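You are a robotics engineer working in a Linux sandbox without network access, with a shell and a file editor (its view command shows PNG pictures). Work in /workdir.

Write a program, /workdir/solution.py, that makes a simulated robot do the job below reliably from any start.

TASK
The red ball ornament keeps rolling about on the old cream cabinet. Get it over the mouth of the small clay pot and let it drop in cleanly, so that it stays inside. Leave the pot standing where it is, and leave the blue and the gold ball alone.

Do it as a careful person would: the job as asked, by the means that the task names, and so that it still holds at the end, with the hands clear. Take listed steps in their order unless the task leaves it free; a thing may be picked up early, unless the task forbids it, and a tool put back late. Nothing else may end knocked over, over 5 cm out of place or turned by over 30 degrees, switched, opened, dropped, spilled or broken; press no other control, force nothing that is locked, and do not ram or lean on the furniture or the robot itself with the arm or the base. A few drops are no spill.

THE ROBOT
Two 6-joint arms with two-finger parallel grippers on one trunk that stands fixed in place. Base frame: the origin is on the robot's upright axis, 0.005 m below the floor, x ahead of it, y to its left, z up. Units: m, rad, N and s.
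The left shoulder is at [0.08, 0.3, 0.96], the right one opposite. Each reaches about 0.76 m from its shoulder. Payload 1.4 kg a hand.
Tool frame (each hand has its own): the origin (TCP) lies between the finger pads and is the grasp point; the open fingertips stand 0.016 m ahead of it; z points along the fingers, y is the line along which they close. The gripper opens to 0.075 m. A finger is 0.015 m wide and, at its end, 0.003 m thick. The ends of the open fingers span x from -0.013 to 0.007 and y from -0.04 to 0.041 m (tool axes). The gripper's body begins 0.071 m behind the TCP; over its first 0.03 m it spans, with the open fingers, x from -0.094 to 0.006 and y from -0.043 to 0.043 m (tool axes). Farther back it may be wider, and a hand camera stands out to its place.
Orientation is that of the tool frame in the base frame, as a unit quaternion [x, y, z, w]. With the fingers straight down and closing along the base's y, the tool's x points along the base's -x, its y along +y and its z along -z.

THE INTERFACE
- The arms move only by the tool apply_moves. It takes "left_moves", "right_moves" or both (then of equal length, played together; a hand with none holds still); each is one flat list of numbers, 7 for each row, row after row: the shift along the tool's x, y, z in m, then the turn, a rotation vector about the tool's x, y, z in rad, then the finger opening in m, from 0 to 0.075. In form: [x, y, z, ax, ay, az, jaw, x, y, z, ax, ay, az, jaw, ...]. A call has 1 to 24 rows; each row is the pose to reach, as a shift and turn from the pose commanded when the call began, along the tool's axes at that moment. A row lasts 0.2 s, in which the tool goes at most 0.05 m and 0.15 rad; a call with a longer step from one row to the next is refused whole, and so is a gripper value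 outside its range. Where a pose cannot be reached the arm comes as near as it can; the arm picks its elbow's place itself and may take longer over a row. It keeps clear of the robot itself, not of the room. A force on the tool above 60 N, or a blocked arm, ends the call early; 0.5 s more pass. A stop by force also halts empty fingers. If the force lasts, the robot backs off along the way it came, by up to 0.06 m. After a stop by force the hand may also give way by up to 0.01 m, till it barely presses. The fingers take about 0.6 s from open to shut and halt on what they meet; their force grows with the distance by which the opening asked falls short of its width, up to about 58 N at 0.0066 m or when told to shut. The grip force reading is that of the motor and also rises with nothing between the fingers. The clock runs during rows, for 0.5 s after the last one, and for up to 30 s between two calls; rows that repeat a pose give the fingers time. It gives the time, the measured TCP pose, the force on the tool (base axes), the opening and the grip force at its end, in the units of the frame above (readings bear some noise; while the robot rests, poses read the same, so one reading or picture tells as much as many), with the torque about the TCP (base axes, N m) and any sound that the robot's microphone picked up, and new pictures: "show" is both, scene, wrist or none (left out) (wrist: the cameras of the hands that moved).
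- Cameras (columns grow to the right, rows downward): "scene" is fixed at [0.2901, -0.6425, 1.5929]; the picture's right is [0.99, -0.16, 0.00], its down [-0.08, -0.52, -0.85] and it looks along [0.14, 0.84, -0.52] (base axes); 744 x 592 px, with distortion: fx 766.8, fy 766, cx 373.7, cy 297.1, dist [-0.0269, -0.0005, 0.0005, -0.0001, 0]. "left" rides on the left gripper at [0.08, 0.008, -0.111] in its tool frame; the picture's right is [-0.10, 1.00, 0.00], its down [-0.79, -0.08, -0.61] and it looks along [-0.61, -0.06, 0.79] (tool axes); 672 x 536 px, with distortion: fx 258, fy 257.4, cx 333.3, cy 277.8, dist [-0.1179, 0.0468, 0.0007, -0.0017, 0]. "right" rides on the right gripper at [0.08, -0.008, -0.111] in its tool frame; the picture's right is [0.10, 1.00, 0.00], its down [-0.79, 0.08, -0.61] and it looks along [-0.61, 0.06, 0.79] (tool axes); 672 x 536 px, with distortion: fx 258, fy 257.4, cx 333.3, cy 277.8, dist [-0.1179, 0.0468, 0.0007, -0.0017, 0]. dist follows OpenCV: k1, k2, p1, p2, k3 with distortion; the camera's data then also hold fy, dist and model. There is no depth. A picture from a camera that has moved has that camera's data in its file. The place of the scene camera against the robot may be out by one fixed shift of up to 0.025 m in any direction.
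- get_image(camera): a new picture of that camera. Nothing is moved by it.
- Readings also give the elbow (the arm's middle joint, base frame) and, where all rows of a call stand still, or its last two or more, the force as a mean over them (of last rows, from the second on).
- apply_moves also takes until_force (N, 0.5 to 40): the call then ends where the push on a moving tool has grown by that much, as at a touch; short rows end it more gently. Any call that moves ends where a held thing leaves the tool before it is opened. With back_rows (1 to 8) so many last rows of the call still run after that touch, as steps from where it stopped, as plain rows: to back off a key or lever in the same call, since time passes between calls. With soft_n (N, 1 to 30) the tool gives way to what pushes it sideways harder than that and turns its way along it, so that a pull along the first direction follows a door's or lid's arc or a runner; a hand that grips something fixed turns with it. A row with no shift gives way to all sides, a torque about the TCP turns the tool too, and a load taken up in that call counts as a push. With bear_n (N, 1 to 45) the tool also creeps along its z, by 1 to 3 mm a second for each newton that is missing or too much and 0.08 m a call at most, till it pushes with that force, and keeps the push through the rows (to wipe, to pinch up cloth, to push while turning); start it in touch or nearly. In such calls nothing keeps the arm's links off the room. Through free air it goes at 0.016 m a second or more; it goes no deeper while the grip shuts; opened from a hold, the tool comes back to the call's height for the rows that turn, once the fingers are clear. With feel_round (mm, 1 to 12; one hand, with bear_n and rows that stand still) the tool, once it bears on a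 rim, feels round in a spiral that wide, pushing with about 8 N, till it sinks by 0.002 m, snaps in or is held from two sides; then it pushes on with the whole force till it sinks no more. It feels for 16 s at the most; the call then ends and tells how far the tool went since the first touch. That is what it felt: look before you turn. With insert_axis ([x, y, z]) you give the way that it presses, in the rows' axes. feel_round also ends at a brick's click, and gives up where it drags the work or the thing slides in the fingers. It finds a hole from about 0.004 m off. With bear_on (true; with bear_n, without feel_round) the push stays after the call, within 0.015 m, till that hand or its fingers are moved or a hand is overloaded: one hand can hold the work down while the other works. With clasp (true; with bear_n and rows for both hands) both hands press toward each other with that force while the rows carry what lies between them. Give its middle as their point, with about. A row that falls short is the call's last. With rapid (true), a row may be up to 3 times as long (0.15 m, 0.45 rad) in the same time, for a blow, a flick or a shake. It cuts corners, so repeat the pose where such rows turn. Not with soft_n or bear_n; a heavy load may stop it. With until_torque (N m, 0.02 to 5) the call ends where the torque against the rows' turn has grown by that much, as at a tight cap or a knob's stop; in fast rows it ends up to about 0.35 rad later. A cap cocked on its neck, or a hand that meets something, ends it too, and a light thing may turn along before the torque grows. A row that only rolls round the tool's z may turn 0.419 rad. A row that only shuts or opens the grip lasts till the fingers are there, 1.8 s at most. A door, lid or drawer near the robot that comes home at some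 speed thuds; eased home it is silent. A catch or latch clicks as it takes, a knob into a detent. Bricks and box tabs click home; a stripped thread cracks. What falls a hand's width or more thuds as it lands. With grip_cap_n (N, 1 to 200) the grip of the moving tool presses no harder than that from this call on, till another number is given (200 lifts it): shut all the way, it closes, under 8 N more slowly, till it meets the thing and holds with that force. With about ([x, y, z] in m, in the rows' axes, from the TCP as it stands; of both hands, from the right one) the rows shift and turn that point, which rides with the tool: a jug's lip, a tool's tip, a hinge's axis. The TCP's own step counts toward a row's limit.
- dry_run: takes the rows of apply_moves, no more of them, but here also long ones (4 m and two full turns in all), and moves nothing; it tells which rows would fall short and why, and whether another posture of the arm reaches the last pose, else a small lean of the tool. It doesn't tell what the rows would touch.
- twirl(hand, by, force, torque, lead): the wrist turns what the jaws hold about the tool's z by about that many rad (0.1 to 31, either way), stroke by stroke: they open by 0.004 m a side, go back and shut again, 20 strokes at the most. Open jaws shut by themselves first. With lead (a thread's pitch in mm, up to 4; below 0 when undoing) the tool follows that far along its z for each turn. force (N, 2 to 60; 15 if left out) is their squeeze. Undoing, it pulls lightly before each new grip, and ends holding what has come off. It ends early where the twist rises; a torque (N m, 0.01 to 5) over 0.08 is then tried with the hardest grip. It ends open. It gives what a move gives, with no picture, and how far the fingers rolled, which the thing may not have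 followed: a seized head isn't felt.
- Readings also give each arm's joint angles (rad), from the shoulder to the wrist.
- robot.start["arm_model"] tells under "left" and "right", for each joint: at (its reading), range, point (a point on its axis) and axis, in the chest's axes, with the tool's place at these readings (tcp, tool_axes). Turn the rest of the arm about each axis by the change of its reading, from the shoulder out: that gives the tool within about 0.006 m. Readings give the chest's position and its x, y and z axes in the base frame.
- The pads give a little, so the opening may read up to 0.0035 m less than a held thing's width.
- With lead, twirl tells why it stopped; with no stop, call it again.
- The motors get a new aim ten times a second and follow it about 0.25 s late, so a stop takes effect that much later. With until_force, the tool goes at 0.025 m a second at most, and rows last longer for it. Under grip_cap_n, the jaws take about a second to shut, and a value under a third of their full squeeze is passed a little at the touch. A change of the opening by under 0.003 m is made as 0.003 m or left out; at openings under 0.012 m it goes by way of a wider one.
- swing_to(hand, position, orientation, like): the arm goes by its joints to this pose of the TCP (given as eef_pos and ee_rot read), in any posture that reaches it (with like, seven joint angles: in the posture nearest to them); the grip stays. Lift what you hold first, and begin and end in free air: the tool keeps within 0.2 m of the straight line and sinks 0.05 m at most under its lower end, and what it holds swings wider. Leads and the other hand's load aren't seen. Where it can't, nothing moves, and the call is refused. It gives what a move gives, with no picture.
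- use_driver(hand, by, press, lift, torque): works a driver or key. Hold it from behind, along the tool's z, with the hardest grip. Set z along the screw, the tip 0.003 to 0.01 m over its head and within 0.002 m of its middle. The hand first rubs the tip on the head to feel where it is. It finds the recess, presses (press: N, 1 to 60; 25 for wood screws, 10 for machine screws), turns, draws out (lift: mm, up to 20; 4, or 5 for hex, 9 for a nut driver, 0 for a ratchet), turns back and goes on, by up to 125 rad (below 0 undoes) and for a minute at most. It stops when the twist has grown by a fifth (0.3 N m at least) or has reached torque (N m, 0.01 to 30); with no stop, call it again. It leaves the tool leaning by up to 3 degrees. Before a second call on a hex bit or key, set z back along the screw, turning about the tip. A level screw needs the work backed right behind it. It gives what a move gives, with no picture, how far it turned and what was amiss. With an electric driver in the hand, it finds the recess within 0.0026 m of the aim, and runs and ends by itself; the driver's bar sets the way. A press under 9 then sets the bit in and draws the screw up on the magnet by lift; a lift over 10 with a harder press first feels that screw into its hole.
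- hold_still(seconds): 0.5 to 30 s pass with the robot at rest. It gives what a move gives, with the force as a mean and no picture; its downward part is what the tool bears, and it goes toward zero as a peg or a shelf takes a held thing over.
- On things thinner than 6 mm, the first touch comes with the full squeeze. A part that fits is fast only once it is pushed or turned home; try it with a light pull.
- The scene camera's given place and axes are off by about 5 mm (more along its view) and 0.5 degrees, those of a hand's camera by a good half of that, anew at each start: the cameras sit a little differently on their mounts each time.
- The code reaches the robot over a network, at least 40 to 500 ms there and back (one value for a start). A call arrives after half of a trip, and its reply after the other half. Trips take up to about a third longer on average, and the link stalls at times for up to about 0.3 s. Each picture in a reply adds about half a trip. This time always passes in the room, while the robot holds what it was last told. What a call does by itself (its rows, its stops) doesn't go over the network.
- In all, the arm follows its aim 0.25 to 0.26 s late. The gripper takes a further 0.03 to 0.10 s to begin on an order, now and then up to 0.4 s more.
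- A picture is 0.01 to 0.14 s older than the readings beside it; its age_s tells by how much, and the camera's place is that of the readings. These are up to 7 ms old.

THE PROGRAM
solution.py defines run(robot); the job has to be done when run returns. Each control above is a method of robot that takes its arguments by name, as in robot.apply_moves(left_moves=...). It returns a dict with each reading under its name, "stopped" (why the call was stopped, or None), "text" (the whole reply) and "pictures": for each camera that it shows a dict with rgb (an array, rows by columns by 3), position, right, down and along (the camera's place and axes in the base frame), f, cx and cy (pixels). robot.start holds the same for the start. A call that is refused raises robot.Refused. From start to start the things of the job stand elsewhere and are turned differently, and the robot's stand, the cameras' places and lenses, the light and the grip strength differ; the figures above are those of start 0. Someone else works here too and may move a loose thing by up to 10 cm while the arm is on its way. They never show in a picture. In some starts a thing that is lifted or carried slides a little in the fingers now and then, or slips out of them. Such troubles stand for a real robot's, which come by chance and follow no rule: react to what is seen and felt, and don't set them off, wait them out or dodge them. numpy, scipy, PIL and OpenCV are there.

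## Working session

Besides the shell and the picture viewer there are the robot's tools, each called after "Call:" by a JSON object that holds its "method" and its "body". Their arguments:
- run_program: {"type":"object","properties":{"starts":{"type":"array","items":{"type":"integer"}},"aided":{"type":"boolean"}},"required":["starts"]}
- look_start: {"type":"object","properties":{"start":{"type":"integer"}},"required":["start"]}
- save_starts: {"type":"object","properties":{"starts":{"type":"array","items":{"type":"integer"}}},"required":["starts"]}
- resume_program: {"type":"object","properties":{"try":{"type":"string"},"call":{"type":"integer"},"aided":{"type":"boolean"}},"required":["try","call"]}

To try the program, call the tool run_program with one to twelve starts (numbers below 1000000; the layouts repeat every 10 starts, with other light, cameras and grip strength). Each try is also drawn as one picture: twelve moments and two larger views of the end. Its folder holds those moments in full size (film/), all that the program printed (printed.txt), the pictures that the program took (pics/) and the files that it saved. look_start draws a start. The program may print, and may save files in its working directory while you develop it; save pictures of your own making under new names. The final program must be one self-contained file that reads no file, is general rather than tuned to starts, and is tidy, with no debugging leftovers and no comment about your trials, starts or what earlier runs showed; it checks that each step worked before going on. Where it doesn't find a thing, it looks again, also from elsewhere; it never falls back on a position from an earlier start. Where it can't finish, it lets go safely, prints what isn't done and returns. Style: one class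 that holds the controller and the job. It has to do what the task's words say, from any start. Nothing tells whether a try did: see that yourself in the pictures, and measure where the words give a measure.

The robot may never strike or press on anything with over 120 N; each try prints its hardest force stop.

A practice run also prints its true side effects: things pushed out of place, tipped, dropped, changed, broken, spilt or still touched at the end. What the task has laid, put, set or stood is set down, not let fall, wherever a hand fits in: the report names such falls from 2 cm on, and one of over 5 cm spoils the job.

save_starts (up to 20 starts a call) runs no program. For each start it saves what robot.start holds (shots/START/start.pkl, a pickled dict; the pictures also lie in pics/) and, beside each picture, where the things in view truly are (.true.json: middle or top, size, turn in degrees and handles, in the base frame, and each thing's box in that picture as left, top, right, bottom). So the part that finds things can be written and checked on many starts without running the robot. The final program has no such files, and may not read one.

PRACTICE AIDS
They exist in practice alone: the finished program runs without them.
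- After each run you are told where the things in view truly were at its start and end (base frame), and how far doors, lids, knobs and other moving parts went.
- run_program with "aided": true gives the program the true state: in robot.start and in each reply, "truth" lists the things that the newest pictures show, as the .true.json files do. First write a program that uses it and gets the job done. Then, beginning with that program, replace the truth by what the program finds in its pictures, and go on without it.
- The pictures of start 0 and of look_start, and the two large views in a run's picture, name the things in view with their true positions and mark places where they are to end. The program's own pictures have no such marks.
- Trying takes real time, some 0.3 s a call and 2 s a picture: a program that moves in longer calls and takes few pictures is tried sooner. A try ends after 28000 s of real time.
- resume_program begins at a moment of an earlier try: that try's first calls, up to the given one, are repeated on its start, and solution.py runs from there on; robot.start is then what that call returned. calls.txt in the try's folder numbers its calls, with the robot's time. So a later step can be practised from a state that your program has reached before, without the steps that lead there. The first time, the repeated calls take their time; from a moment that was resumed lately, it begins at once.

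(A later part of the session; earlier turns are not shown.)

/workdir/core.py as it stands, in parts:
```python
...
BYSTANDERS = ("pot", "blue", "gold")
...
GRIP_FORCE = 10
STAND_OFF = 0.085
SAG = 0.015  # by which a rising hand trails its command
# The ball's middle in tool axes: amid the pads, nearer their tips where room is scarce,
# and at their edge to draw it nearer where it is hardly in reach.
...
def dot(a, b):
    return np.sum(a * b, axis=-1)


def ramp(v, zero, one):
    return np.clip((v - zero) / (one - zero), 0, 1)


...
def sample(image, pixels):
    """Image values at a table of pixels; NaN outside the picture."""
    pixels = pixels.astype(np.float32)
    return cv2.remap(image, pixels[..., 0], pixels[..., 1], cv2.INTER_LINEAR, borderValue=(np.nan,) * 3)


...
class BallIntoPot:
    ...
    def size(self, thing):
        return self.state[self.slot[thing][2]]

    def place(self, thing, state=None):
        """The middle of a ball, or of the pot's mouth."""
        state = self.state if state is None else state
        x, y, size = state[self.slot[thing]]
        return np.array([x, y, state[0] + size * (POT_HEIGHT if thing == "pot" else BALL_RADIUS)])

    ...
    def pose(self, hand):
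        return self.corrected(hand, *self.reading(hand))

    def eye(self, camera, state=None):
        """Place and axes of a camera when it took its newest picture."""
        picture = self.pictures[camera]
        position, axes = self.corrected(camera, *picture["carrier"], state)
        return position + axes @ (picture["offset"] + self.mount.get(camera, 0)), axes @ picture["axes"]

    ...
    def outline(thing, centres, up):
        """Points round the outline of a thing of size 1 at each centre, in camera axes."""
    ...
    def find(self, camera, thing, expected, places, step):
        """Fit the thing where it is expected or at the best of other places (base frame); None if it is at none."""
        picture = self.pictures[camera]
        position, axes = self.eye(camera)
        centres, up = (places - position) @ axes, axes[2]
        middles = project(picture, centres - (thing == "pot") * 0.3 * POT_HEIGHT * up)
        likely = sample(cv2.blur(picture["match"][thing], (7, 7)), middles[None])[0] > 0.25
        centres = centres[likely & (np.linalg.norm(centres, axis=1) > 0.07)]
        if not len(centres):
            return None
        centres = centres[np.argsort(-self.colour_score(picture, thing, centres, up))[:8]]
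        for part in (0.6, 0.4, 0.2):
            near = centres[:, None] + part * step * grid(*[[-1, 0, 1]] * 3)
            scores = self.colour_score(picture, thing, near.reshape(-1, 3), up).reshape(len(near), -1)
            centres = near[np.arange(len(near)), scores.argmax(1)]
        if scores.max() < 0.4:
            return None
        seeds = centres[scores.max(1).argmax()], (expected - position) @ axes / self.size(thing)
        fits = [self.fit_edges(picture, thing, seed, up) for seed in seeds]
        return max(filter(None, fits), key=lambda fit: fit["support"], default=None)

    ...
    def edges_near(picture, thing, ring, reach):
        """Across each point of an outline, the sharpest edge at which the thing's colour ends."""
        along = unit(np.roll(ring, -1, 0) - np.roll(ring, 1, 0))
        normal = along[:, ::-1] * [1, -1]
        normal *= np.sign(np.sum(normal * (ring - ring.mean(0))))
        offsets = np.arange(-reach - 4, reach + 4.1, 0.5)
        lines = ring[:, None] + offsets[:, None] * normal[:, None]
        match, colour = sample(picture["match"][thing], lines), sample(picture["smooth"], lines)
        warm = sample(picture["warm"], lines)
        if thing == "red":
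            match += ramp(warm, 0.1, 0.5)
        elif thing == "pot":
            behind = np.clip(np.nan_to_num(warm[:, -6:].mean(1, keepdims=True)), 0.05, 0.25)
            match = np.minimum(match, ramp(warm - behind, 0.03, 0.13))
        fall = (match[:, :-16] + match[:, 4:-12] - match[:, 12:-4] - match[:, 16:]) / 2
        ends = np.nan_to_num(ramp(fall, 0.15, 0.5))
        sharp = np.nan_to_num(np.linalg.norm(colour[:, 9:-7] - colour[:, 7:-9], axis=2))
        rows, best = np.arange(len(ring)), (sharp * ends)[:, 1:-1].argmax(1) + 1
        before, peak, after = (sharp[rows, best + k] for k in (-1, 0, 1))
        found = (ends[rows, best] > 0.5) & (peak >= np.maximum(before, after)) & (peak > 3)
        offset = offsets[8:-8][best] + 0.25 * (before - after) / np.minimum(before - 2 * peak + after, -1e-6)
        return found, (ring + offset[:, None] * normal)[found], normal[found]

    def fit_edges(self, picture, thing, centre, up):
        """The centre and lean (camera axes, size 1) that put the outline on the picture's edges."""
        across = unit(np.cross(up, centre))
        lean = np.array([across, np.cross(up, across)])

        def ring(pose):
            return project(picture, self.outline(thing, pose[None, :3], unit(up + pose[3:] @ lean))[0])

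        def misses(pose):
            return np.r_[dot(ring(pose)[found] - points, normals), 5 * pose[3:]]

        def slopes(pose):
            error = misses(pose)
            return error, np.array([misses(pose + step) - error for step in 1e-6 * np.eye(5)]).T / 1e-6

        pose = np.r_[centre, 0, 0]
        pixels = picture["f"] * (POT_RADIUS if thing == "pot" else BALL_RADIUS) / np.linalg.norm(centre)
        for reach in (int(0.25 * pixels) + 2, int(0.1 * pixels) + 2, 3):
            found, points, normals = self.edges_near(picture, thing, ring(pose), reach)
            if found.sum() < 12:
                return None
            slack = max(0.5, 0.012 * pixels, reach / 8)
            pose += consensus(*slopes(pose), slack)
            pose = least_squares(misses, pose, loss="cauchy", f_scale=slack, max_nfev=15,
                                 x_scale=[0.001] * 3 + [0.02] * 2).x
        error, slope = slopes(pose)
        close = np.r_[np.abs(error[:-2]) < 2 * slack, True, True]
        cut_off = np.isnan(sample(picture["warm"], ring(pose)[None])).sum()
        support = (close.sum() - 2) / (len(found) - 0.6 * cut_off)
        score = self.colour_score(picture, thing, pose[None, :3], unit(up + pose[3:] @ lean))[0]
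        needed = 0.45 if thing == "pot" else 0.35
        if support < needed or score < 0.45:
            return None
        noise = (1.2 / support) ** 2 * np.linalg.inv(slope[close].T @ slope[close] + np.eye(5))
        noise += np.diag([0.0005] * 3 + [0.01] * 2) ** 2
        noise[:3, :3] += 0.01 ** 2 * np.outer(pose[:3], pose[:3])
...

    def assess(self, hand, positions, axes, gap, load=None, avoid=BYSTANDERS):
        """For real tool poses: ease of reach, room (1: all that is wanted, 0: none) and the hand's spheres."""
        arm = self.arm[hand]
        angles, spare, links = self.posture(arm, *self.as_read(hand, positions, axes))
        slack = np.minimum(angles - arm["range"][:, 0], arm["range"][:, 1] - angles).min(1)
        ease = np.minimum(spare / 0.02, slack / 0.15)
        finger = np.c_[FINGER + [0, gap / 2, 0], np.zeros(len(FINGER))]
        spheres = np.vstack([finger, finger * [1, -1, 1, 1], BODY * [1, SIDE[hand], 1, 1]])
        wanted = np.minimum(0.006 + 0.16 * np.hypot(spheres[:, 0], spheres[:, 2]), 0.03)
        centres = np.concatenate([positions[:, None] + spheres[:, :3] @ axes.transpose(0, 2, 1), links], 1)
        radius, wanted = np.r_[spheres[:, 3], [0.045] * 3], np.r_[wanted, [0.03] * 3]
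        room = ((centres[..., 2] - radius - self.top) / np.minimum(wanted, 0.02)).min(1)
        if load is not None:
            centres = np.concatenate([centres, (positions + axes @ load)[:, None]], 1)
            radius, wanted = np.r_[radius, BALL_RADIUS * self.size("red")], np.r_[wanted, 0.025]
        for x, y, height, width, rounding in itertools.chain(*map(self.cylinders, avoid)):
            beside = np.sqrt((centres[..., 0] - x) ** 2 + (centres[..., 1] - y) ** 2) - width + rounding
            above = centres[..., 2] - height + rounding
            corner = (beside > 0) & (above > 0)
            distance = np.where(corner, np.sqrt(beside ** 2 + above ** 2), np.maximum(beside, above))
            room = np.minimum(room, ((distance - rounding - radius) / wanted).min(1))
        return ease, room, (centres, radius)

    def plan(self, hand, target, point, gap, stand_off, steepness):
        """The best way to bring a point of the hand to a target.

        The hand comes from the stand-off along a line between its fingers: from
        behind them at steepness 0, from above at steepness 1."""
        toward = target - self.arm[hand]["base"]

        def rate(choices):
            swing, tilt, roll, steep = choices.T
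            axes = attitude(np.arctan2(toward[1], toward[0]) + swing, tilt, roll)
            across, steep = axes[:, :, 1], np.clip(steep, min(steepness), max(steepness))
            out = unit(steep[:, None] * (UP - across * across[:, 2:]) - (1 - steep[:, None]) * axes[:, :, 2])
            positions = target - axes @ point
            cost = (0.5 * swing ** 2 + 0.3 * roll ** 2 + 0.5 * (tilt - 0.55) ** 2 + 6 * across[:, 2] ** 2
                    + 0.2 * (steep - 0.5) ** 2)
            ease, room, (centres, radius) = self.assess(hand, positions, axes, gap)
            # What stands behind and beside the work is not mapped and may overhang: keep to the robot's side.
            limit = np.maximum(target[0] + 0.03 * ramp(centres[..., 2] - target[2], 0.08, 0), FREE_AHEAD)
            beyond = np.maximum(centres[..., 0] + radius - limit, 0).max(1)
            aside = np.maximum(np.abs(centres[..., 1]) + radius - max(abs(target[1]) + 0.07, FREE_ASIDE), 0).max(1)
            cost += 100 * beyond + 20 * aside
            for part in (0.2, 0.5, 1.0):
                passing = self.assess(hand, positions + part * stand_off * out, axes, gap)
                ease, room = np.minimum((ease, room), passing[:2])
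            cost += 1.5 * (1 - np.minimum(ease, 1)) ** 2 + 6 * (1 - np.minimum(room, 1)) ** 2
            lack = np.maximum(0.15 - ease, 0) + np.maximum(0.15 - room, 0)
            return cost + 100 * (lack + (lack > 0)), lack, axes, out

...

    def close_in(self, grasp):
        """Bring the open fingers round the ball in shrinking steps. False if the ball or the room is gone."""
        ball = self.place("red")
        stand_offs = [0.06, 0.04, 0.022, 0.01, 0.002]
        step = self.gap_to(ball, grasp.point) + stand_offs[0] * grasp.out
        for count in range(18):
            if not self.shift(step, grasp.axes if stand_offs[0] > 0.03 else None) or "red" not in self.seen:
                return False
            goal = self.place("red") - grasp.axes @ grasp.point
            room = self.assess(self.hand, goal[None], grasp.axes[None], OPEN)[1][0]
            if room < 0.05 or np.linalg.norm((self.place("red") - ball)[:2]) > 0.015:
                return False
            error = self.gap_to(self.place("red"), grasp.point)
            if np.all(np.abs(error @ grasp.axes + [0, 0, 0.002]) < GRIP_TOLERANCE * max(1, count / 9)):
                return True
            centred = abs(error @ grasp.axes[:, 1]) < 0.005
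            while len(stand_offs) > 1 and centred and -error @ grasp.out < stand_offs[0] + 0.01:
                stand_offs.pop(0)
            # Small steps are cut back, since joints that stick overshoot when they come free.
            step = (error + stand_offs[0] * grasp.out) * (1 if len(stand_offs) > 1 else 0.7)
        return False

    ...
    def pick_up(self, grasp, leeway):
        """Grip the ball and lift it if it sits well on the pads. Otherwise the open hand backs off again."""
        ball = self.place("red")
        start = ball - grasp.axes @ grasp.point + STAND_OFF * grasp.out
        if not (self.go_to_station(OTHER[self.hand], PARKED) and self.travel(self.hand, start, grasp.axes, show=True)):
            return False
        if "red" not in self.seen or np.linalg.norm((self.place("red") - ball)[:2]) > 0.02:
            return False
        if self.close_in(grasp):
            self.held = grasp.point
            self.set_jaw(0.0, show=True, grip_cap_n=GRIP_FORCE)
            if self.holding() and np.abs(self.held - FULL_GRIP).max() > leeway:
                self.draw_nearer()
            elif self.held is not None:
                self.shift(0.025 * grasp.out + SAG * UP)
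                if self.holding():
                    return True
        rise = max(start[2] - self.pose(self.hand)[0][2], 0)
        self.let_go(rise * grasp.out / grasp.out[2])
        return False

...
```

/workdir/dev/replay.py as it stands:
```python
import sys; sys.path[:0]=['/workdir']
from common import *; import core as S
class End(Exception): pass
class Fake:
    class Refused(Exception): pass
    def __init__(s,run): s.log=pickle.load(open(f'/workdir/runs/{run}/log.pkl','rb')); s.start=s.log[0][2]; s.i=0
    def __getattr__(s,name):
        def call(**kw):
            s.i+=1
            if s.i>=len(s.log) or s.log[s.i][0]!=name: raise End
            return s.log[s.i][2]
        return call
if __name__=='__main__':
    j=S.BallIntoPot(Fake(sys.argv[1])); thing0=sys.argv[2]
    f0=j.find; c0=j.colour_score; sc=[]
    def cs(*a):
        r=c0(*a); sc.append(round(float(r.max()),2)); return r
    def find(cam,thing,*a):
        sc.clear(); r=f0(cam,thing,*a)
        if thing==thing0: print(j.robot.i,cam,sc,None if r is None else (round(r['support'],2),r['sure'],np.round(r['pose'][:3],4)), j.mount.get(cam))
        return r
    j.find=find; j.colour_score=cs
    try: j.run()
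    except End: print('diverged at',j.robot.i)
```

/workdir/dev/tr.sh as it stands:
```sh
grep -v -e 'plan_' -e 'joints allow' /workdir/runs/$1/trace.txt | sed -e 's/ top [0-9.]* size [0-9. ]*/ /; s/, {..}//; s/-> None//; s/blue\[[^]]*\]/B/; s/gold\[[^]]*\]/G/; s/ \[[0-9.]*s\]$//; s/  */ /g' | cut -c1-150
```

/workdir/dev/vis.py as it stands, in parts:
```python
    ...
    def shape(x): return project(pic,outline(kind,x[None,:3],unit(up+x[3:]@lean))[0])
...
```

View /workdir/runs/016_start1006/film.png

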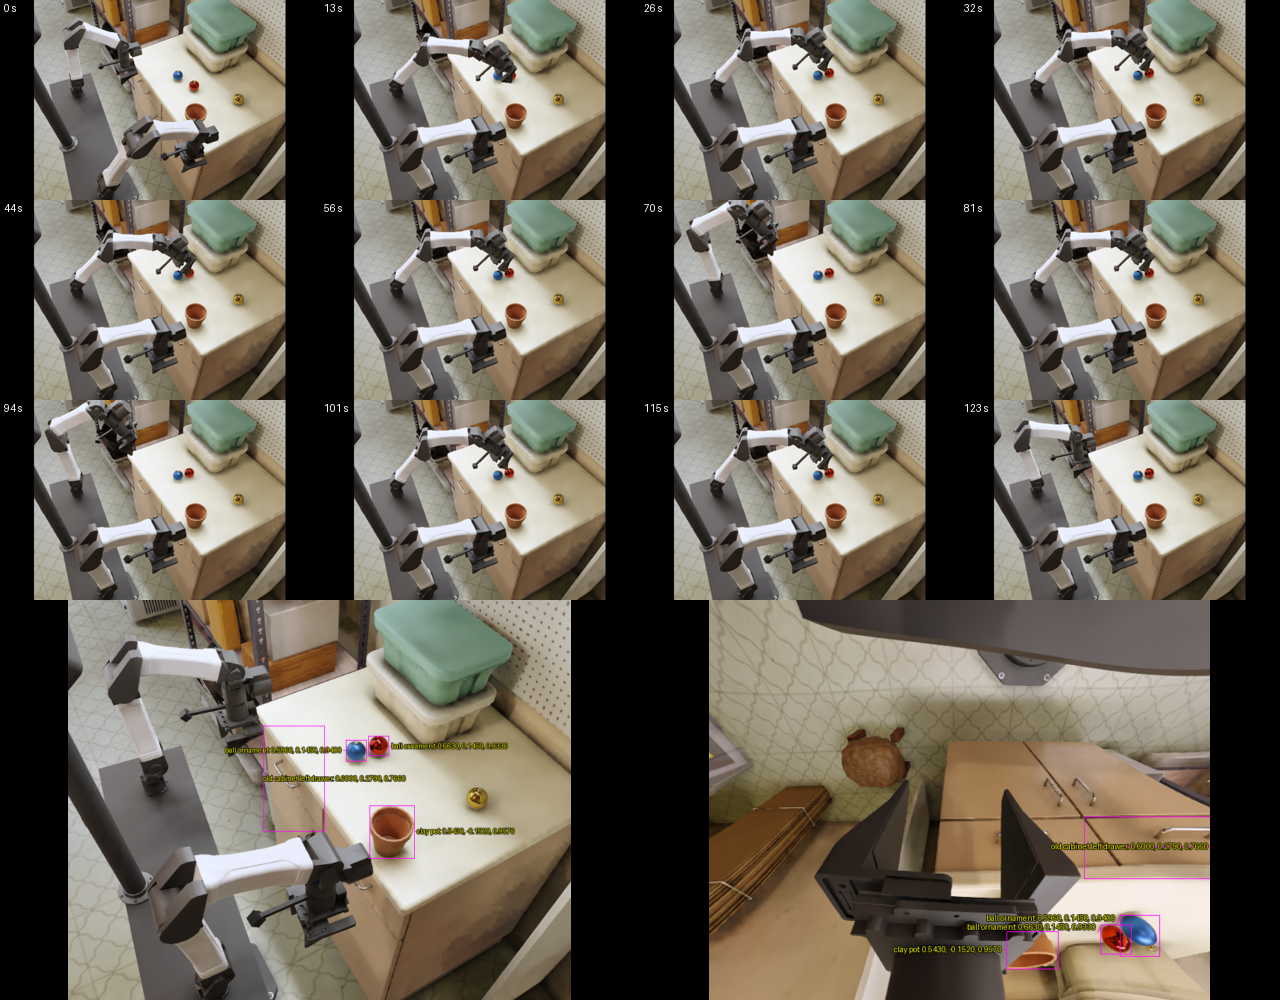

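```bash
cd /workdir && cat runs/016_start1006/calls.txt | awk '{printf "%s:%s:%s  ", $1,$2,substr($4,1,5)}'; echo; ls runs/016_start1006 runs/016_start1006/pics | tr '\n' ' '; cat dev/cmp.py | head -50; cat dev/feed.py
```

```text
1:4.4:apply  2:4.6:get_i  3:5.1:get_i  4:9.1:apply  5:12.8:apply  6:13.2:get_i  7:14.8:hold_  8:14.9:get_i  9:16.5:hold_  10:16.6:get_i  11:20.3:apply  12:22.0:apply  13:23.7:apply  14:25.6:apply  15:25.7:get_i  16:27.1:hold_  17:27.3:get_i  18:30.1:apply  19:31.8:apply  20:33.7:apply  21:35.8:apply  22:36.0:get_i  23:37.4:hold_  24:37.5:get_i  25:40.4:apply  26:42.1:apply  27:44.0:apply  28:46.1:apply  29:46.2:get_i  30:47.6:hold_  31:47.8:get_i  32:50.6:apply  33:52.3:apply  34:53.7:apply  35:55.6:apply  36:55.8:get_i  37:57.2:hold_  38:57.4:get_i  39:60.2:apply  40:61.7:apply  41:63.6:apply  42:65.5:apply  43:65.7:get_i  44:69.6:apply  45:69.7:get_i  46:71.2:hold_  47:71.4:get_i  48:76.3:apply  49:78.2:apply  50:79.9:apply  51:80.1:get_i  52:81.4:hold_  53:81.6:get_i  54:84.5:apply  55:86.2:apply  56:87.7:apply  57:89.6:apply  58:89.8:get_i  59:93.7:apply  60:93.8:get_i  61:95.4:hold_  62:95.5:get_i  63:100.5:apply  64:102.5:apply  65:104.2:apply  66:104.3:get_i  67:108.2:apply  68:108.4:get_i  69:109.9:hold_  70:110.1:get_i  71:115.2:apply  72:117.0:apply  73:118.8:apply  74:118.9:get_i  75:123.3:apply  
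runs/016_start1006: calls.txt film film.png pics printed.txt solution.py  runs/016_start1006/pics: 000_left.json 000_left.png 000_right.json 000_right.png 000_scene.json 000_scene.png 002_left.json 002_left.png 003_right.json 003_right.png 006_left.json 006_left.png 008_left.json 008_left.png 010_left.json 010_left.png 012_left.json 012_left.png 013_left.json 013_left.png 015_left.json 015_left.png 016_left.json 016_left.png 019_left.json 019_left.png 021_left.json 021_left.png 022_left.json 022_left.png 023_left.json 023_left.png 025_left.json 025_left.png 027_left.json 027_left.png 030_left.json 030_left.png 031_left.json 031_left.png 032_left.json 032_left.png 033_left.json 033_left.png 036_left.json 036_left.png 038_left.json 038_left.png 039_left.json 039_left.png 041_left.json 041_left.png 042_left.json 042_left.png 045_left.json 045_left.png 047_left.json 047_left.png 048_left.json 048_left.png 049_left.json 049_left.png 051_left.json 051_left.png 053_left.json 053_left.png 056_left.json 056_left.png 058_left.json 058_left.png 059_left.json 059_left.png 061_left.json 061_left.png 063_left.json 063_left.png 066_left.json 066_left.png 067_left.json 067_left.png 068_left.json 068_left.png 069_left.json 069_left.png 072_left.json 072_left.png 075_left.json 075_left.png 077_left.json 077_left.png 078_left.json 078_left.png 080_left.json 080_left.png 082_left.json 082_left.png 085_left.json 085_left.png 087_left.json 087_left.png 088_left.json 088_left.png 090_left.json 090_left.png 092_left.json 092_left.png import sys,glob; sys.path[:0]=['/workdir','/workdir/dev']
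from replay import *
import io,contextlib
def true_things(rep,prev):
    out=dict(prev)
    tr=rep.get('truth') or []
    for t in tr:
        if 'pot' in t['name']: out['pot']=t
    for t in tr:
        if 'ball' in t['name']:
            d={k:np.linalg.norm(np.array(t['centre'][:2])-prev[k]['centre'][:2]) for k in('blue','gold')}
            k=min(d,key=d.get); out[k if d[k]<.02 else 'red']=t
    return out
if __name__=='__main__':
  for run in sys.argv[1:]:
    run=run.split('/')[-1]; s=int(run.split('start')[1]); n=named(s)
    j=S.BallIntoPot(Fake(run)); T={k:{'centre':n[k]} for k in S.THINGS}; hist=[]
    for _,_,rep in j.robot.log: T=true_things(rep,T); hist.append(T)
    sj=j.set_jaw; o=[]
    def set_jaw(opening,*a,**k):
        i=j.robot.i; T=hist[i]
        if opening==0:
            o.append(f"{j.hand} mount {np.round(1000*j.mount[j.hand],1)} top {1000*(j.top-T['pot']['foot_top_z'][0]):.1f} ballD {2000*S.BALL_RADIUS*j.size('red'):.1f}/{1000*T['red']['size'][0]:.0f} potD {2000*S.POT_RADIUS*j.size('pot'):.1f}/{1000*T['pot']['size'][0]:.0f} push {np.round(1000*(np.array(hist[min(i+1,len(hist)-1)]['red']['centre'])-T['red']['centre']))} gap {j.robot.log[min(i+1,len(hist)-1)][2].get(j.hand+'_finger_gap')}")
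        elif opening<.074: o.append(f"release {np.round(1000*(np.array(T['red']['centre'])-[*T['pot']['centre'][:2],T['pot']['foot_top_z'][1]]))}")
        return sj(opening,*a,**k)
    j.set_jaw=set_jaw
    try:
        with contextlib.redirect_stdout(io.StringIO()): j.run()
    except End: o.append(f'diverged {j.robot.i}')
    print(run,' '.join(o))
"""decision-free replay of logged runs with the present perception"""
import sys,glob; sys.path[:0]=['/workdir','/workdir/dev']
from cmp import *
def feed(run,cb=None,patch=None):
    f=Fake(run); s=int(run.split('start')[1]); n=named(s); j=S.BallIntoPot(f)
    if patch: patch(j)
    T={k:{'centre':n[k]} for k in S.THINGS}; T=true_things(f.start,T)
    j.see('scene',f.start['pictures']['scene'],True)
    for i,(name,kw,rep) in enumerate(f.log[1:],1):
        f.i=i; before={h:j.reading(h) for h in S.SIDE}; ev=None
        for h in S.SIDE:
            if h+'_moves' in kw:
                jaw=kw[h+'_moves'][-1]
                if jaw==0 and j.held is None: j.hand=h; cb and cb('close',j,T,rep); j.held=S.FULL_GRIP
                elif jaw>0 and h==j.hand and j.held is not None: cb and cb('open',j,T,rep); j.held=None
        j.now.update(rep); T=true_things(rep,T)
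        for h,(o,fr) in before.items():
            if h+'_moves' in kw:
                p,a=j.reading(h); tr=np.linalg.norm(p-o)+.2*np.linalg.norm(S.turn_between(fr,a))
                j.loosen(j.slot[h],np.repeat([.012,.03],3)*np.sqrt(tr+.003))
        j.seen=set()
        for c,p in (rep.get('pictures') or {}).items(): j.see(c,p,name=='get_image'); cb and cb('see '+c,j,T,rep)
    return j
if __name__=='__main__':
  E=[]; SUP={k:[] for k in S.THINGS}
  for run in sys.argv[1:]:
    run=run.split('/')[-1]; o=[]; sup=[]
    def patch(j):
        f0=j.find
        def find(cam,thing,*a):
            r=f0(cam,thing,*a)
            if thing=='red': sup.append('-' if r is None else str(min(9,int(10*r['support']))))
            if r: SUP[thing].append(r['support'])
            return r
        j.find=find
    def cb(ev,j,T,rep):
        if ev=='close': o.append(f"top {1000*(j.top-T['pot']['foot_top_z'][0]):5.1f} ball {2*S.BALL_RADIUS*j.size('red')/T['red']['size'][0]:.3f} pot {2*S.POT_RADIUS*j.size('pot')/T['pot']['size'][0]:.3f} gerr {np.round(1000*j.gap_to(j.place('red'),S.FULL_GRIP)@j.pose(j.hand)[1])}")
        if ev=='open':
            true=np.array(T['red']['centre'])-[0,0,.003]-[*T['pot']['centre'][:2],T['pot']['foot_top_z'][1]]
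            p,a=j.pose(j.hand); e=1000*(p+a@j.held-j.place('pot')-true); E.append(e); o.append(f"held {np.round(1000*j.held)} err {np.round(e)}")
    feed(run,cb,patch); print(run,''.join(sup).ljust(22),' '.join(o))
  print('rms',np.sqrt(np.mean(np.square(E),0)).round(1),'mean',np.mean(E,0).round(1),{k:(len(v),np.percentile(v,[5,50]).round(2).tolist()) for k,v in SUP.items()})
```

```bash
cd /workdir && cat runs/016_start1006/pics/013_left.json; python - <<'E'
import cv2,glob,numpy as np
f=sorted(glob.glob('/workdir/runs/016_start1006/pics/*_left.png'))[2:14]; T=[]
for g in f:
    b=cv2.resize(cv2.imread(g),(400,319),interpolation=cv2.INTER_AREA); cv2.putText(b,g.split('/')[-1][:3],(3,16),0,.6,(0,255,255),2); T.append(b)
cv2.imwrite('/workdir/pics/s1006.png',np.vstack([np.hstack(T[i:i+4]) for i in range(0,12,4)]))
E
```

```text
{"position": [0.4776, 0.1587, 1.0393], "right": [0.1096, 0.9939, 0.0082], "down": [0.1798, -0.028, 0.9833], "along": [0.9776, -0.1064, -0.1818], "f": 258.0, "cx": 333.3, "cy": 277.8, "fy": 257.4, "dist": [-0.1179, 0.0468, 0.0007, -0.0017, 0], "model": "radial", "age_s": 0.031}
```

View /workdir/pics/s1006.png

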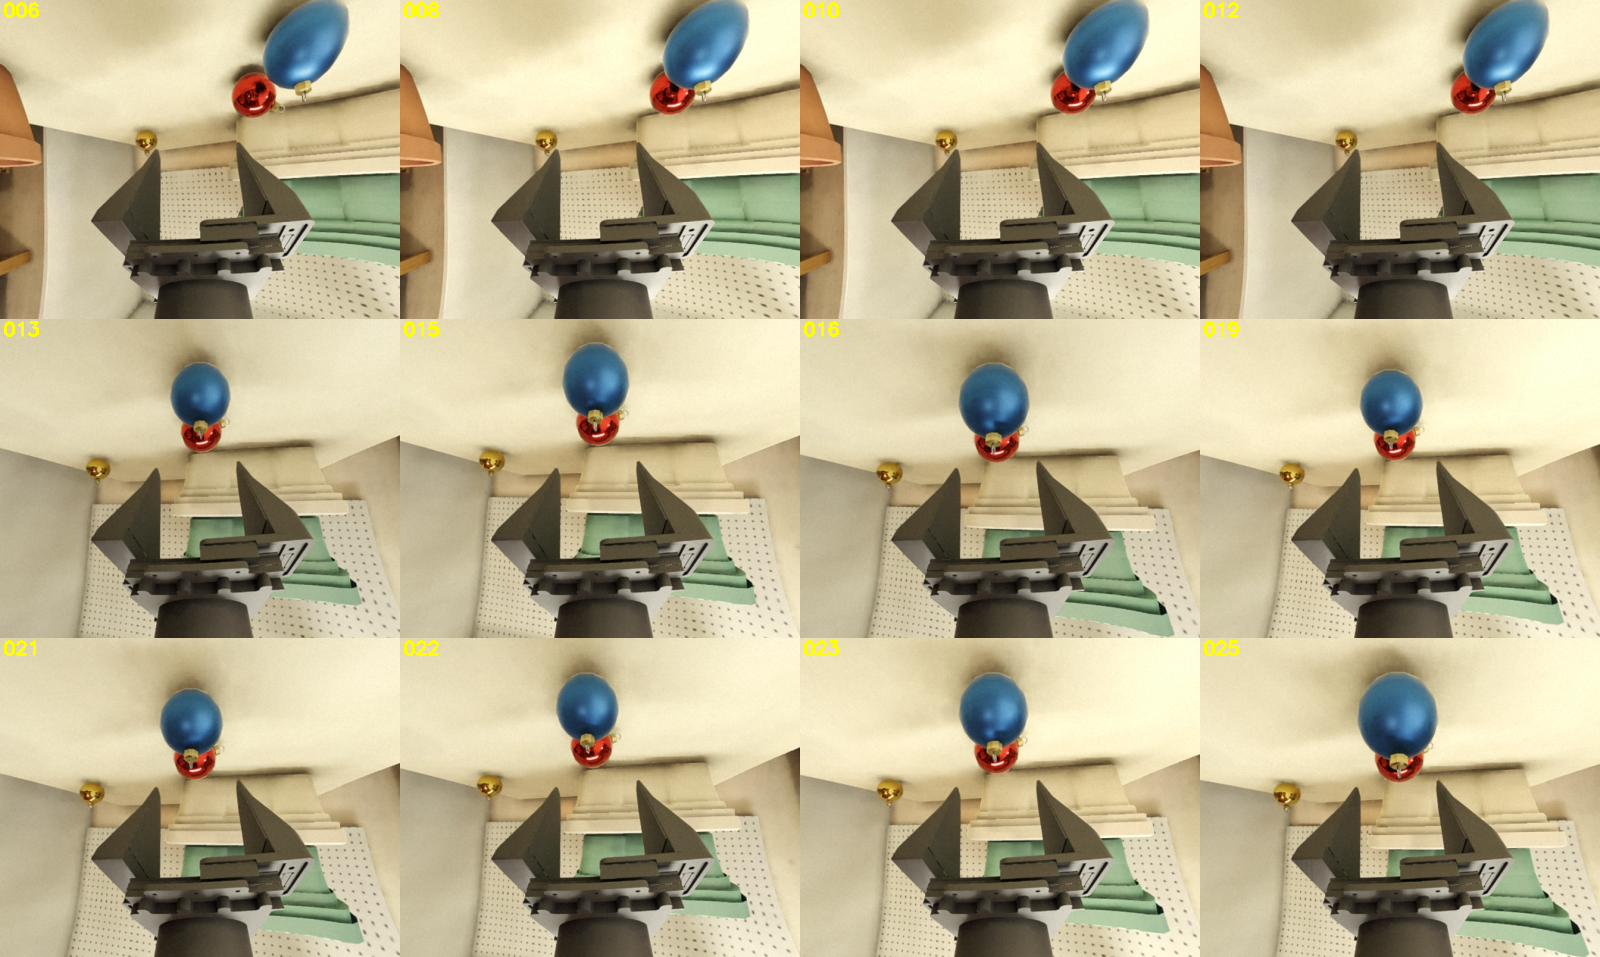

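```bash
cd /workdir && cp core.py dev/core_v9.py && python - <<'E'
s=open('core.py').read()
def rep(old,new,n=1):
    global s
    assert s.count(old)==n,(old,s.count(old))
    s=s.replace(old,new)

# clearance helper + line of sight
old=s[s.index("        for x, y, height, width, rounding in itertools.chain(*map(self.cylinders, avoid)):"):s.index("    def plan(self, hand, target")]
rep(old,'''        room = np.minimum(room, ((self.clearance(centres, avoid) - radius) / wanted).min(1))
        return ease, room, (centres, radius)

''')
rep('''    def assess(self, hand, positions, axes, gap, load=None, avoid=BYSTANDERS):
''','''    def clearance(self, points, names):
        """How far points are from the nearest of these things; below zero inside."""
        nearest = np.full(points.shape[:-1], np.inf)
        for x, y, height, width, rounding in itertools.chain(*map(self.cylinders, names)):
            beside = np.sqrt((points[..., 0] - x) ** 2 + (points[..., 1] - y) ** 2) - width + rounding
            above = points[..., 2] - height + rounding
            corner = (beside > 0) & (above > 0)
            distance = np.where(corner, np.sqrt(beside ** 2 + above ** 2), np.maximum(beside, above))
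            nearest = np.minimum(nearest, distance - rounding)
        return nearest

    def sight_line(self, eye, points):
        """By how much the lines from an eye to points pass the pot and the other balls; below zero if hidden."""
        return self.clearance(points + np.linspace(0, 1, 30)[:, None, None] ** 2 * (eye - points), BYSTANDERS).min(0)

    def assess(self, hand, positions, axes, gap, load=None, avoid=BYSTANDERS):
''')
rep('''            cost += 100 * beyond + 20 * aside
''','''            sight = self.sight_line(positions + axes @ self.pictures[hand]["offset"], target)
            cost += 100 * beyond + 20 * aside + 0.6 * ramp(sight, CLEAR_SIGHT, -CLEAR_SIGHT)
''')
rep('''STAND_OFF = 0.085
''','''STAND_OFF = 0.085
CLEAR_SIGHT = 0.015  # by which a line to the ball's middle has to pass other things for all of it to show
''')

# hidden edges are left out of the fit
rep("fits = [self.fit_edges(picture, thing, seed, up) for seed in seeds]","fits = [self.fit_edges(camera, thing, seed) for seed in seeds]")
rep('''        return found, (ring + offset[:, None] * normal)[found], normal[found]
''','''        return found, ring + offset[:, None] * normal, normal
''')
rep('''    def fit_edges(self, picture, thing, centre, up):
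        """The centre and lean (camera axes, size 1) that put the outline on the picture's edges."""
''','''    def fit_edges(self, camera, thing, centre):
        """The centre and lean (camera axes, size 1) that put the outline on the picture's edges."""
        picture, (position, axes) = self.pictures[camera], self.eye(camera)
        up = axes[2]
''')
rep('''            return np.r_[dot(ring(pose)[found] - points, normals), 5 * pose[3:]]
''','''            return np.r_[dot(ring(pose) - points, normals)[found], 5 * pose[3:]]
''')
rep('''        def misses(pose):
''','''        def hidden(pose):
            rim = position + self.size(thing) * self.outline(thing, pose[None, :3], up)[0] @ axes.T
            return thing == "red" and self.sight_line(position, rim) < 0.002

        def misses(pose):
''')
rep('''            if found.sum() < 12:
''','''            found[hidden(pose)] = False
            if found.sum() < 12:
''')
rep('''cut_off = np.isnan(sample(picture["warm"], ring(pose)[None])).sum()''','''cut_off = np.sum(np.isnan(sample(picture["warm"], ring(pose)[None])) | hidden(pose))''')

# steer on while the ball is behind a neighbour
rep('''    def close_in(self, grasp):
''','''    def ball_tracked(self):
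        """Whether the hand's newest picture has the ball, or has another thing in front of its place."""
        return "red" in self.seen or self.sight_line(self.eye(self.hand)[0], self.place("red"))[0] < CLEAR_SIGHT / 2

    def close_in(self, grasp):
''')
rep('''else None) or "red" not in self.seen:''','''else None) or not self.ball_tracked():''')
rep('''        if "red" not in self.seen or np.linalg.norm((self.place("red") - ball)[:2]) > 0.02:''','''        if not (self.seen and self.ball_tracked()) or np.linalg.norm((self.place("red") - ball)[:2]) > 0.02:''')
open('core.py','w').write(s)
E
awk 'length>120' core.py
cat dev/core_v9.py dev/wrap.py > solution.py; OMP_NUM_THREADS=1 python dev/feed.py runs/015_* runs/014_start40[0567] > /tmp/f_old.txt; cat core.py dev/wrap.py > solution.py;  OMP_NUM_THREADS=1 python dev/feed.py runs/015_* runs/014_start40[0567] > /tmp/f_new.txt; paste -d'\n' /tmp/f_old.txt /tmp/f_new.txt | cut -c10-170
```

```text
122 9-978899988787988977-  top  -6.9 ball 0.956 pot 0.988 gerr [-1.  0.  2.] held [-6. -0.  1.] err [-7. -1.  5.]
122 9-978899988787988977-  top  -6.9 ball 0.956 pot 0.988 gerr [-1.  0.  2.] held [-6. -0.  1.] err [-7. -1.  5.]
411 999787776558776-       top  -2.1 ball 0.978 pot 0.980 gerr [-2. -0.  1.] held [-2. -0. -1.] err [-5. -1. -0.]
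411 999787776558776-       top  -2.1 ball 0.978 pot 0.980 gerr [-2. -0.  1.] held [-2. -0. -1.] err [-5. -1. -0.]
412 7-98888778877778788-   top  -3.4 ball 0.959 pot 0.969 gerr [ 2. -1.  5.] held [-4.  0.  3.] err [-2.  2.  1.]
412 7-98888778877778788-   top  -3.4 ball 0.959 pot 0.969 gerr [ 2. -1.  5.] held [-4.  0.  3.] err [-2.  2.  1.]
413 9997776666778854-      top  -3.1 ball 0.981 pot 0.985 gerr [-3. -0.  2.] held [-7. -0. -0.] err [ 0.  0. -1.]
413 9997776666778854-      top  -3.1 ball 0.981 pot 0.985 gerr [-3. -0.  2.] held [-7. -0. -0.] err [ 0.  0. -1.]
415 98977887777675-        top  -0.7 ball 0.958 pot 0.974 gerr [ 1. -1.  3.] held [-1.  0.  3.] err [-2.  0. -2.]
415 98977887777675-        top  -0.7 ball 0.958 pot 0.974 gerr [ 1. -1.  3.] held [-1.  0.  3.] err [-2.  0. -2.]
416 899899778877886-       top   5.1 ball 0.948 pot 0.983 gerr [ 2. -0.  3.] held [0. 0. 2.] err [-4.  3. -3.]
416 899899778877886-       top   5.1 ball 0.948 pot 0.983 gerr [ 2. -0.  3.] held [0. 0. 2.] err [-4.  3. -3.]
422 6-987877876667887-     top  -3.6 ball 0.962 pot 0.973 gerr [-1.  0.  6.] held [-5.  0.  7.] err [-1.  1.  0.]
422 6-987877876667887-     top  -3.6 ball 0.962 pot 0.973 gerr [-1.  0.  6.] held [-5.  0.  7.] err [-1.  1.  0.]
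432 9-977787677678777-     top -10.8 ball 0.975 pot 0.987 gerr [ 3. -0.  8.] held [5. 0. 5.] err [-4.  3.  2.]
432 9-977787677678777-     top -10.8 ball 0.975 pot 0.987 gerr [ 3. -0.  8.] held [5. 0. 5.] err [-4.  3.  2.]
442 9-9887867777778888-    top  -9.5 ball 0.977 pot 0.984 gerr [5. 1. 7.] held [-0. -0.  2.] err [-1.  2.  1.]
442 9-9887867777778888-    top  -9.5 ball 0.977 pot 0.984 gerr [5. 1. 7.] held [-0. -0.  2.] err [-1.  2.  1.]
452 8-98788888677777777-   top  -5.5 ball 0.961 pot 0.972 gerr [4. 0. 7.] held [-0.  1.  9.] err [-3.  2.  1.]
452 8-98788888677777777-   top  -5.5 ball 0.961 pot 0.972 gerr [4. 0. 7.] held [-0.  1.  9.] err [-3.  2.  1.]
462 8-988899876777877-     top  -3.9 ball 0.960 pot 0.972 gerr [-1. -0.  6.] held [-1.  1.  8.] err [-2.  1.  1.]
462 8-988899876777877-     top  -3.9 ball 0.960 pot 0.972 gerr [-1. -0.  6.] held [-1.  1.  8.] err [-2.  1.  1.]
472 9-9677777665667877-    top  -7.5 ball 0.950 pot 0.975 gerr [-4.  0.  1.] held [-5.  0.  0.] err [-5.  2.  2.]
472 9-9677777665667877-    top  -7.5 ball 0.950 pot 0.975 gerr [-4.  0.  1.] held [-5.  0.  0.] err [-5.  2.  2.]
400 8999999999988776777-   top -10.1 ball 0.985 pot 0.994 gerr [-2.  1.  1.] held [-4.  0.  2.] err [-1.  0. -0.]
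400 8999999999988776777-   top -10.1 ball 0.985 pot 0.994 gerr [-2.  1.  1.] held [-4.  0.  2.] err [-1.  0. -0.]
405 997888887787775-       top  -1.0 ball 0.963 pot 0.973 gerr [1. 1. 2.] held [-2.  0.  4.] err [-1.  0. -2.]
405 997888887787775-       top  -1.0 ball 0.963 pot 0.973 gerr [1. 1. 2.] held [-2.  0.  4.] err [-1.  0. -2.]
406 899799987788756676777766555- top   5.5 ball 0.946 pot 0.975 gerr [5. 0. 8.] held [ 0. -1.  7.] err [ 1. -3.  4.]
406 899799987788756676777766555- top   5.5 ball 0.946 pot 0.975 gerr [5. 0. 8.] held [ 0. -1.  7.] err [ 1. -3.  4.]
407 999444999988878767-    top  -6.3 ball 0.972 pot 0.993 gerr [-0. -0.  3.] held [-4.  0.  2.] err [-1.  1. -1.]
407 999444999988878767-    top  -6.3 ball 0.972 pot 0.993 gerr [-0. -0.  3.] held [-4.  0.  2.] err [-1.  1. -1.]
1.7 2.1] mean [-2.3  0.8  0.4] {'pot': (203, [0.53, 0.74]), 'blue': (97, [0.4, 0.78]), 'gold': (166, [0.46, 0.82]), 'red': (276, [0.6, 0.78])}
1.7 2.1] mean [-2.3  0.8  0.4] {'pot': (203, [0.53, 0.74]), 'blue': (97, [0.4, 0.78]), 'gold': (166, [0.46, 0.82]), 'red': (276, [0.6, 0.78])}
```

Call:
{"method": "resume_program", "body": {"try": "016_start1006", "call": 10, "aided": true}}

```text
start 1006: the program ran to its end; ended at 145 s after 66 calls; force stops 0; side effects: none; picture: runs/017_start1006/film.png
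truly, at the start (base frame, m): ball ornament middle [0.643, 0.045, 0.94], turned -69.0 degrees; clay pot middle [0.543, -0.152, 0.957], turned -58.0 degrees; old cabinet left drawer middle [0.6, 0.279, 0.766], slid to 0.0 (shut 0.0, open 0.38); ball ornament middle [0.596, 0.145, 0.94], turned -173.0 degrees; old cabinet right drawer middle [0.646, -0.098, 0.766], slid to 0.0 (shut 0.0, open 0.38)
truly, at the end (base frame, m): ball ornament middle [0.543, -0.151, 0.943], turned -74.0 degrees; clay pot middle [0.543, -0.152, 0.957], turned -58.0 degrees; ball ornament middle [0.594, 0.145, 0.94], turned -171.0 degrees; old cabinet left drawer middle [0.6, 0.279, 0.766], slid to 0.0 (shut 0.0, open 0.38)
truly, parts that move: old cabinet left drawer slides from 0 (shut) to 380 (open) mm: 0 at the start, 0 to 0 on the way, 0 at the end; old cabinet right drawer slides from 0 (shut) to 380 (open) mm: 0 at the start, 0 to 0 on the way, 0 at the end
Done: the red ball lies in the clay pot.
```

```bash
cd /workdir && grep -v "plan_" runs/017_start1006/trace.txt | sed -e 's/, {..}//; s/-> None//; s/ \[[0-9.]*s\]//; s/size [0-9. ]*//' | cut -c1-190; python dev/events.py runs/017_*
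```

```text
     16.6 #0 see(scene)  pot[0.553, -0.15] blue[0.606, 0.15] gold[0.819, -0.12] top 0.9036 
     24.6 #3 see(left, True)  pot[0.548, -0.155] blue[0.601, 0.144] gold[0.814, -0.125] red[0.664, 0.141] top 0.9063 gerr [ 297.9  -55.7 -222. ]
     24.6 #4 see(right, True)  pot[0.543, -0.15] blue[0.595, 0.146] gold[0.806, -0.121] red[0.658, 0.14] top 0.9155 
 24.6 #4 choose_grasp() -> (1.363, True, [-0.001, 0.0, 0.008], <head -5 tilt 44 side -5>, [-0.4584, 0.072, 0.8858])
 29.4 #5 travel(right, [0.27, -0.3, 0.9555], <head 0 tilt 0 side 0>) -> True
     32.9 #6 see(left)  gold[0.806, -0.12] red[0.653, 0.142] top 0.9161 gerr [ 42.6   5.6 -77.7]
 32.9 #6 travel(left, [0.6126, 0.1465, 1.0223], <head -5 tilt 44 side -5>) -> True
     34.8 #7 see(left)  gold[0.806, -0.119] red[0.656, 0.143] top 0.9158 gerr [ 28.4  -4.  -67.8]
     36.7 #8 see(left)  gold[0.807, -0.12] top 0.9155 gerr [ 17.8  -3.4 -42.8]
     38.4 #9 see(left)  gold[0.807, -0.12] top 0.9153 gerr [ 13.6  -3.3 -21.1]
     39.8 #10 see(left)  gold[0.807, -0.12] top 0.9153 gerr [ 6.5 -1.9 -8. ]
     41.1 #11 see(left)  blue[0.595, 0.147] gold[0.808, -0.119] top 0.9151 gerr [  1.4   0.1 -11.3]
     42.4 #12 see(left)  blue[0.595, 0.147] gold[0.807, -0.119] top 0.9152 gerr [ 0.7 -0.1 -9.9]
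 42.4 #12 close_in((1.363, True, [-0.001, 0.0, 0.008], <head -5 tilt 44 side -5>, [-0.4584, 0.072, 0.8858])) -> True
     44.6 #13 see(left)  blue[0.595, 0.147] gold[0.807, -0.119] top 0.9154 held [-1.  0.  8.] derr [-113.2 -292.7   85.7] gap 0.0596
    !! apply_moves stopped in row 6 (left hand): the held thing left the tool; the commanded pose is now the measured one ['stopped in row 6 (left hand): the held thing left the tool; the co
     47.1 #14 see(left)  gold[0.807, -0.119] top 0.9152 held [-1.  0.  8.] derr [-100.4 -295.9   64.7] gap 0.0475
 47.1 #14 pick_up((1.363, True, [-0.001, 0.0, 0.008], <head -5 tilt 44 side -5>, [-0.4584, 0.072, 0.8858]), 0.009) -> True
     53.9 #16 see(left)  pot[0.545, -0.149] gold[0.807, -0.12] top 0.9146 held [-1.  0.  8.] derr [ -6.2  -0.3 -16.4] gap 0.0
 53.9 #16 travel(left, [0.5381, -0.1443, 1.0663], <head -43 tilt 67 side 0>) -> True
 55.8 #17 carry_to_pot(<head -43 tilt 67 side 0>) -> False
 56.9 #18 deliver() -> False
     56.9 #19 see(left, True)  pot[0.546, -0.149] gold[0.807, -0.121] top 0.9145 gerr [ 106.2  289.9 -109.6]
 56.9 #19 ball_at_rest(left) -> False
 61.5 #20 travel(left, [0.36, 0.2, 1.1695], <head -20 tilt 38 side -0>) -> True
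     61.5 #21 see(left, True)  pot[0.544, -0.149] blue[0.595, 0.147] gold[0.807, -0.12] red[0.648, 0.144] top 0.9150 gerr [ 278.3  -52.2 -226.5]
     61.5 #23 see(left, True)  pot[0.544, -0.149] blue[0.595, 0.147] gold[0.807, -0.12] red[0.648, 0.144] top 0.9150 gerr [ 278.6  -52.  -226.7]
 61.5 #23 ball_at_rest(left) -> True
 61.5 #23 search() -> True
 61.5 #23 choose_grasp() -> (1.045, True, [-0.001, 0.0, 0.008], <head -7 tilt 42 side -1>, [-0.4736, 0.0685, 0.8781])
     68.0 #24 see(left)  blue[0.595, 0.147] gold[0.807, -0.12] top 0.9149 gerr [ 45.9  -0.6 -79.8]
 68.0 #24 travel(left, [0.6014, 0.1504, 1.0215], <head -7 tilt 42 side -1>) -> True
     70.0 #25 see(left)  gold[0.807, -0.12] top 0.9149 gerr [ 30.2  -4.3 -60.7]
     71.7 #26 see(left)  gold[0.808, -0.12] top 0.9149 gerr [ 17.7  -2.3 -45.5]
     73.3 #27 see(left)  gold[0.808, -0.12] top 0.9147 gerr [ 12.3  -2.3 -24.7]
     74.7 #28 see(left)  gold[0.808, -0.12] top 0.9146 gerr [  9.3  -2.4 -10.5]
     76.0 #29 see(left)  gold[0.808, -0.12] top 0.9146 gerr [  0.8  -0.5 -11.6]
     77.2 #30 see(left)  gold[0.808, -0.12] top 0.9146 gerr [  1.   -0.7 -11.3]
     78.5 #31 see(left)  gold[0.808, -0.12] top 0.9146 gerr [ 2.5 -1.  -3.2]
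 78.5 #31 close_in((1.045, True, [-0.001, 0.0, 0.008], <head -7 tilt 42 side -1>, [-0.4736, 0.0685, 0.8781])) -> True
     80.8 #32 see(left)  gold[0.808, -0.12] top 0.9146 held [-1.  0.  8.] derr [-102.4 -293.9   90. ] gap 0.062
     82.8 #33 see(left)  gold[0.808, -0.12] top 0.9145 held [-1.  0.  8.] derr [ -91.8 -297.8   69.8] gap 0.062
 82.8 #33 pick_up((1.045, True, [-0.001, 0.0, 0.008], <head -7 tilt 42 side -1>, [-0.4736, 0.0685, 0.8781]), 0.009) -> True
    !! apply_moves stopped in row 4 (left hand): the held thing left the tool; the commanded pose is now the measured one ['stopped in row 4 (left hand): the held thing left the tool; the co
 84.7 #34 travel(left, [0.5385, -0.1434, 1.0658], <head -42 tilt 67 side 0>) -> False
 84.7 #34 carry_to_pot(<head -42 tilt 67 side 0>) -> False
     84.7 #35 see(left, True)  gold[0.808, -0.12] top 0.9148 held [-1.  0.  8.] derr [ -91.3 -288.6   18.8] gap 0.05
     84.7 #36 see(scene, True)  pot[0.545, -0.15] blue[0.595, 0.147] gold[0.808, -0.12] top 0.9148 
 84.7 #36 look_for_pot() -> True
     91.0 #37 see(left)  pot[0.545, -0.15] gold[0.808, -0.121] top 0.9144 held [-1.  0.  8.] derr [ -6.2  -7.2 -37.3] gap 0.001
 91.0 #37 travel(left, [0.5391, -0.1447, 1.0659], <head -43 tilt 67 side 0>) -> True
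 93.1 #38 carry_to_pot(<head -43 tilt 67 side 0>) -> False
 94.2 #39 deliver() -> False
     94.2 #40 see(left, True)  pot[0.545, -0.15] gold[0.807, -0.121] top 0.9146 gerr [  97.9  284.6 -130. ]
 94.2 #40 ball_at_rest(left) -> False
 98.9 #41 travel(left, [0.36, 0.2, 1.1696], <head -20 tilt 38 side -0>) -> True
     98.9 #42 see(left, True)  pot[0.544, -0.15] blue[0.594, 0.146] gold[0.807, -0.121] red[0.512, -0.072] top 0.9149 gerr [ 146.2 -272.5 -229.7]
     98.9 #44 see(left, True)  pot[0.544, -0.15] blue[0.594, 0.146] gold[0.807, -0.121] red[0.512, -0.072] top 0.9149 gerr [ 146.3 -272.9 -229.6]
 98.9 #44 ball_at_rest(left) -> True
 98.9 #44 search() -> True
 98.9 #44 choose_grasp() -> (0.010, True, [-0.004, 0.0, 0.003], <head -41 tilt 39 side 0>, [-0.265, 0.2325, 0.9358])
    105.2 #45 see(left)  pot[0.544, -0.15] gold[0.807, -0.121] red[0.511, -0.071] top 0.9150 gerr [ 18.1 -22.6 -82.1]
105.2 #45 travel(left, [0.4859, -0.0488, 1.0206], <head -41 tilt 39 side 0>) -> True
    107.2 #46 see(left)  pot[0.544, -0.149] gold[0.807, -0.121] red[0.511, -0.072] top 0.9151 gerr [ 15.  -12.9 -59.4]
    108.9 #47 see(left)  red[0.512, -0.071] top 0.9150 gerr [ 11.9  -8.1 -37.6]
    110.7 #48 see(left)  red[0.511, -0.07] top 0.9149 gerr [  5.7  -3.6 -23.2]
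    112.3 #49 see(left)  red[0.512, -0.07] top 0.9149 gerr [  2.6  -0.5 -11.8]
    113.6 #50 see(left)  red[0.512, -0.07] top 0.9148 gerr [ 2.   0.3 -4.4]
    114.9 #51 see(left)  red[0.512, -0.07] top 0.9148 gerr [ 1.4  0.4 -2.9]
114.9 #51 close_in((0.010, True, [-0.004, 0.0, 0.003], <head -41 tilt 39 side 0>, [-0.265, 0.2325, 0.9358])) -> True
    117.4 #52 see(left)  gold[0.807, -0.121] red[0.512, -0.071] top 0.9149 held [-5.2  2.   3.4] derr [ 31.6 -78.6  87.6] gap 0.0563
    119.6 #53 see(left)  gold[0.807, -0.121] red[0.511, -0.071] top 0.9148 held [-5.2  2.1  3.9] derr [ 39.4 -84.5  69.4] gap 0.0563
119.6 #53 pick_up((0.010, True, [-0.004, 0.0, 0.003], <head -41 tilt 39 side 0>, [-0.265, 0.2325, 0.9358]), 0.010) -> True
    123.6 #54 see(left)  pot[0.545, -0.15] gold[0.807, -0.121] red[0.512, -0.071] top 0.9147 held [-4.   1.7  2.3] derr [ -0.9  -8.4 -38.2] gap 0.0563
123.6 #54 travel(left, [0.5384, -0.1472, 1.0607], <head -43 tilt 64 side 0>) -> True
    125.3 #55 see(left)  pot[0.546, -0.15] gold[0.807, -0.121] red[0.512, -0.071] top 0.9147 held [-4.   1.6  2.3] derr [  0.7  -1.2 -24.8] gap 0.0563
    126.9 #56 see(left)  pot[0.546, -0.15] gold[0.807, -0.121] red[0.512, -0.071] top 0.9149 held [-3.8  1.6  2.2] derr [-0.8  0.6 -8.3] gap 0.0563
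    128.2 #57 see(left)  pot[0.546, -0.15] gold[0.807, -0.121] red[0.511, -0.071] top 0.9148 held [-3.6  1.7  2. ] derr [0.3 0.2 0.5] gap 0.0563
128.2 #57 carry_to_pot(<head -43 tilt 64 side 0>) -> True
132.6 #60 deliver() -> True
    137.4 #61 see(left)  pot[0.546, -0.149] top 0.9144 gerr [  33.1  129.3 -183.3]
137.4 #61 travel(left, [0.4855, -0.2021, 1.1222], <head -43 tilt 65 side 65>) -> True
137.4 #61 shows_ball_in_pot(left) -> True
137.4 #61 ball_in_pot() -> True
144.8 #63 travel(left, [0.27, 0.3, 0.9544], <head 0 tilt 0 side 0>) -> True
017_start1006 #13 red[2, -3, 0] #14 STOP stopped in row 6 (left hand): the held thing left the tool; the commanded pose is now the measured one #17 rel[108, 298, -73] #32 red[0, -4, 0] #34 STOP stopped in row 4 (left hand): the held thing left the tool; the commanded pose is now the measured one #38 rel[-36, 76, -71] #58 rel[-1, -4, 21] | held [-1, 0, 8] [-3, 1, 2] carry_to_pot#17 deliver#18 ball_at_rest#19 travel#34 carry_to_pot#34 carry_to_pot#38 deliver#39 ball_at_rest#40
```

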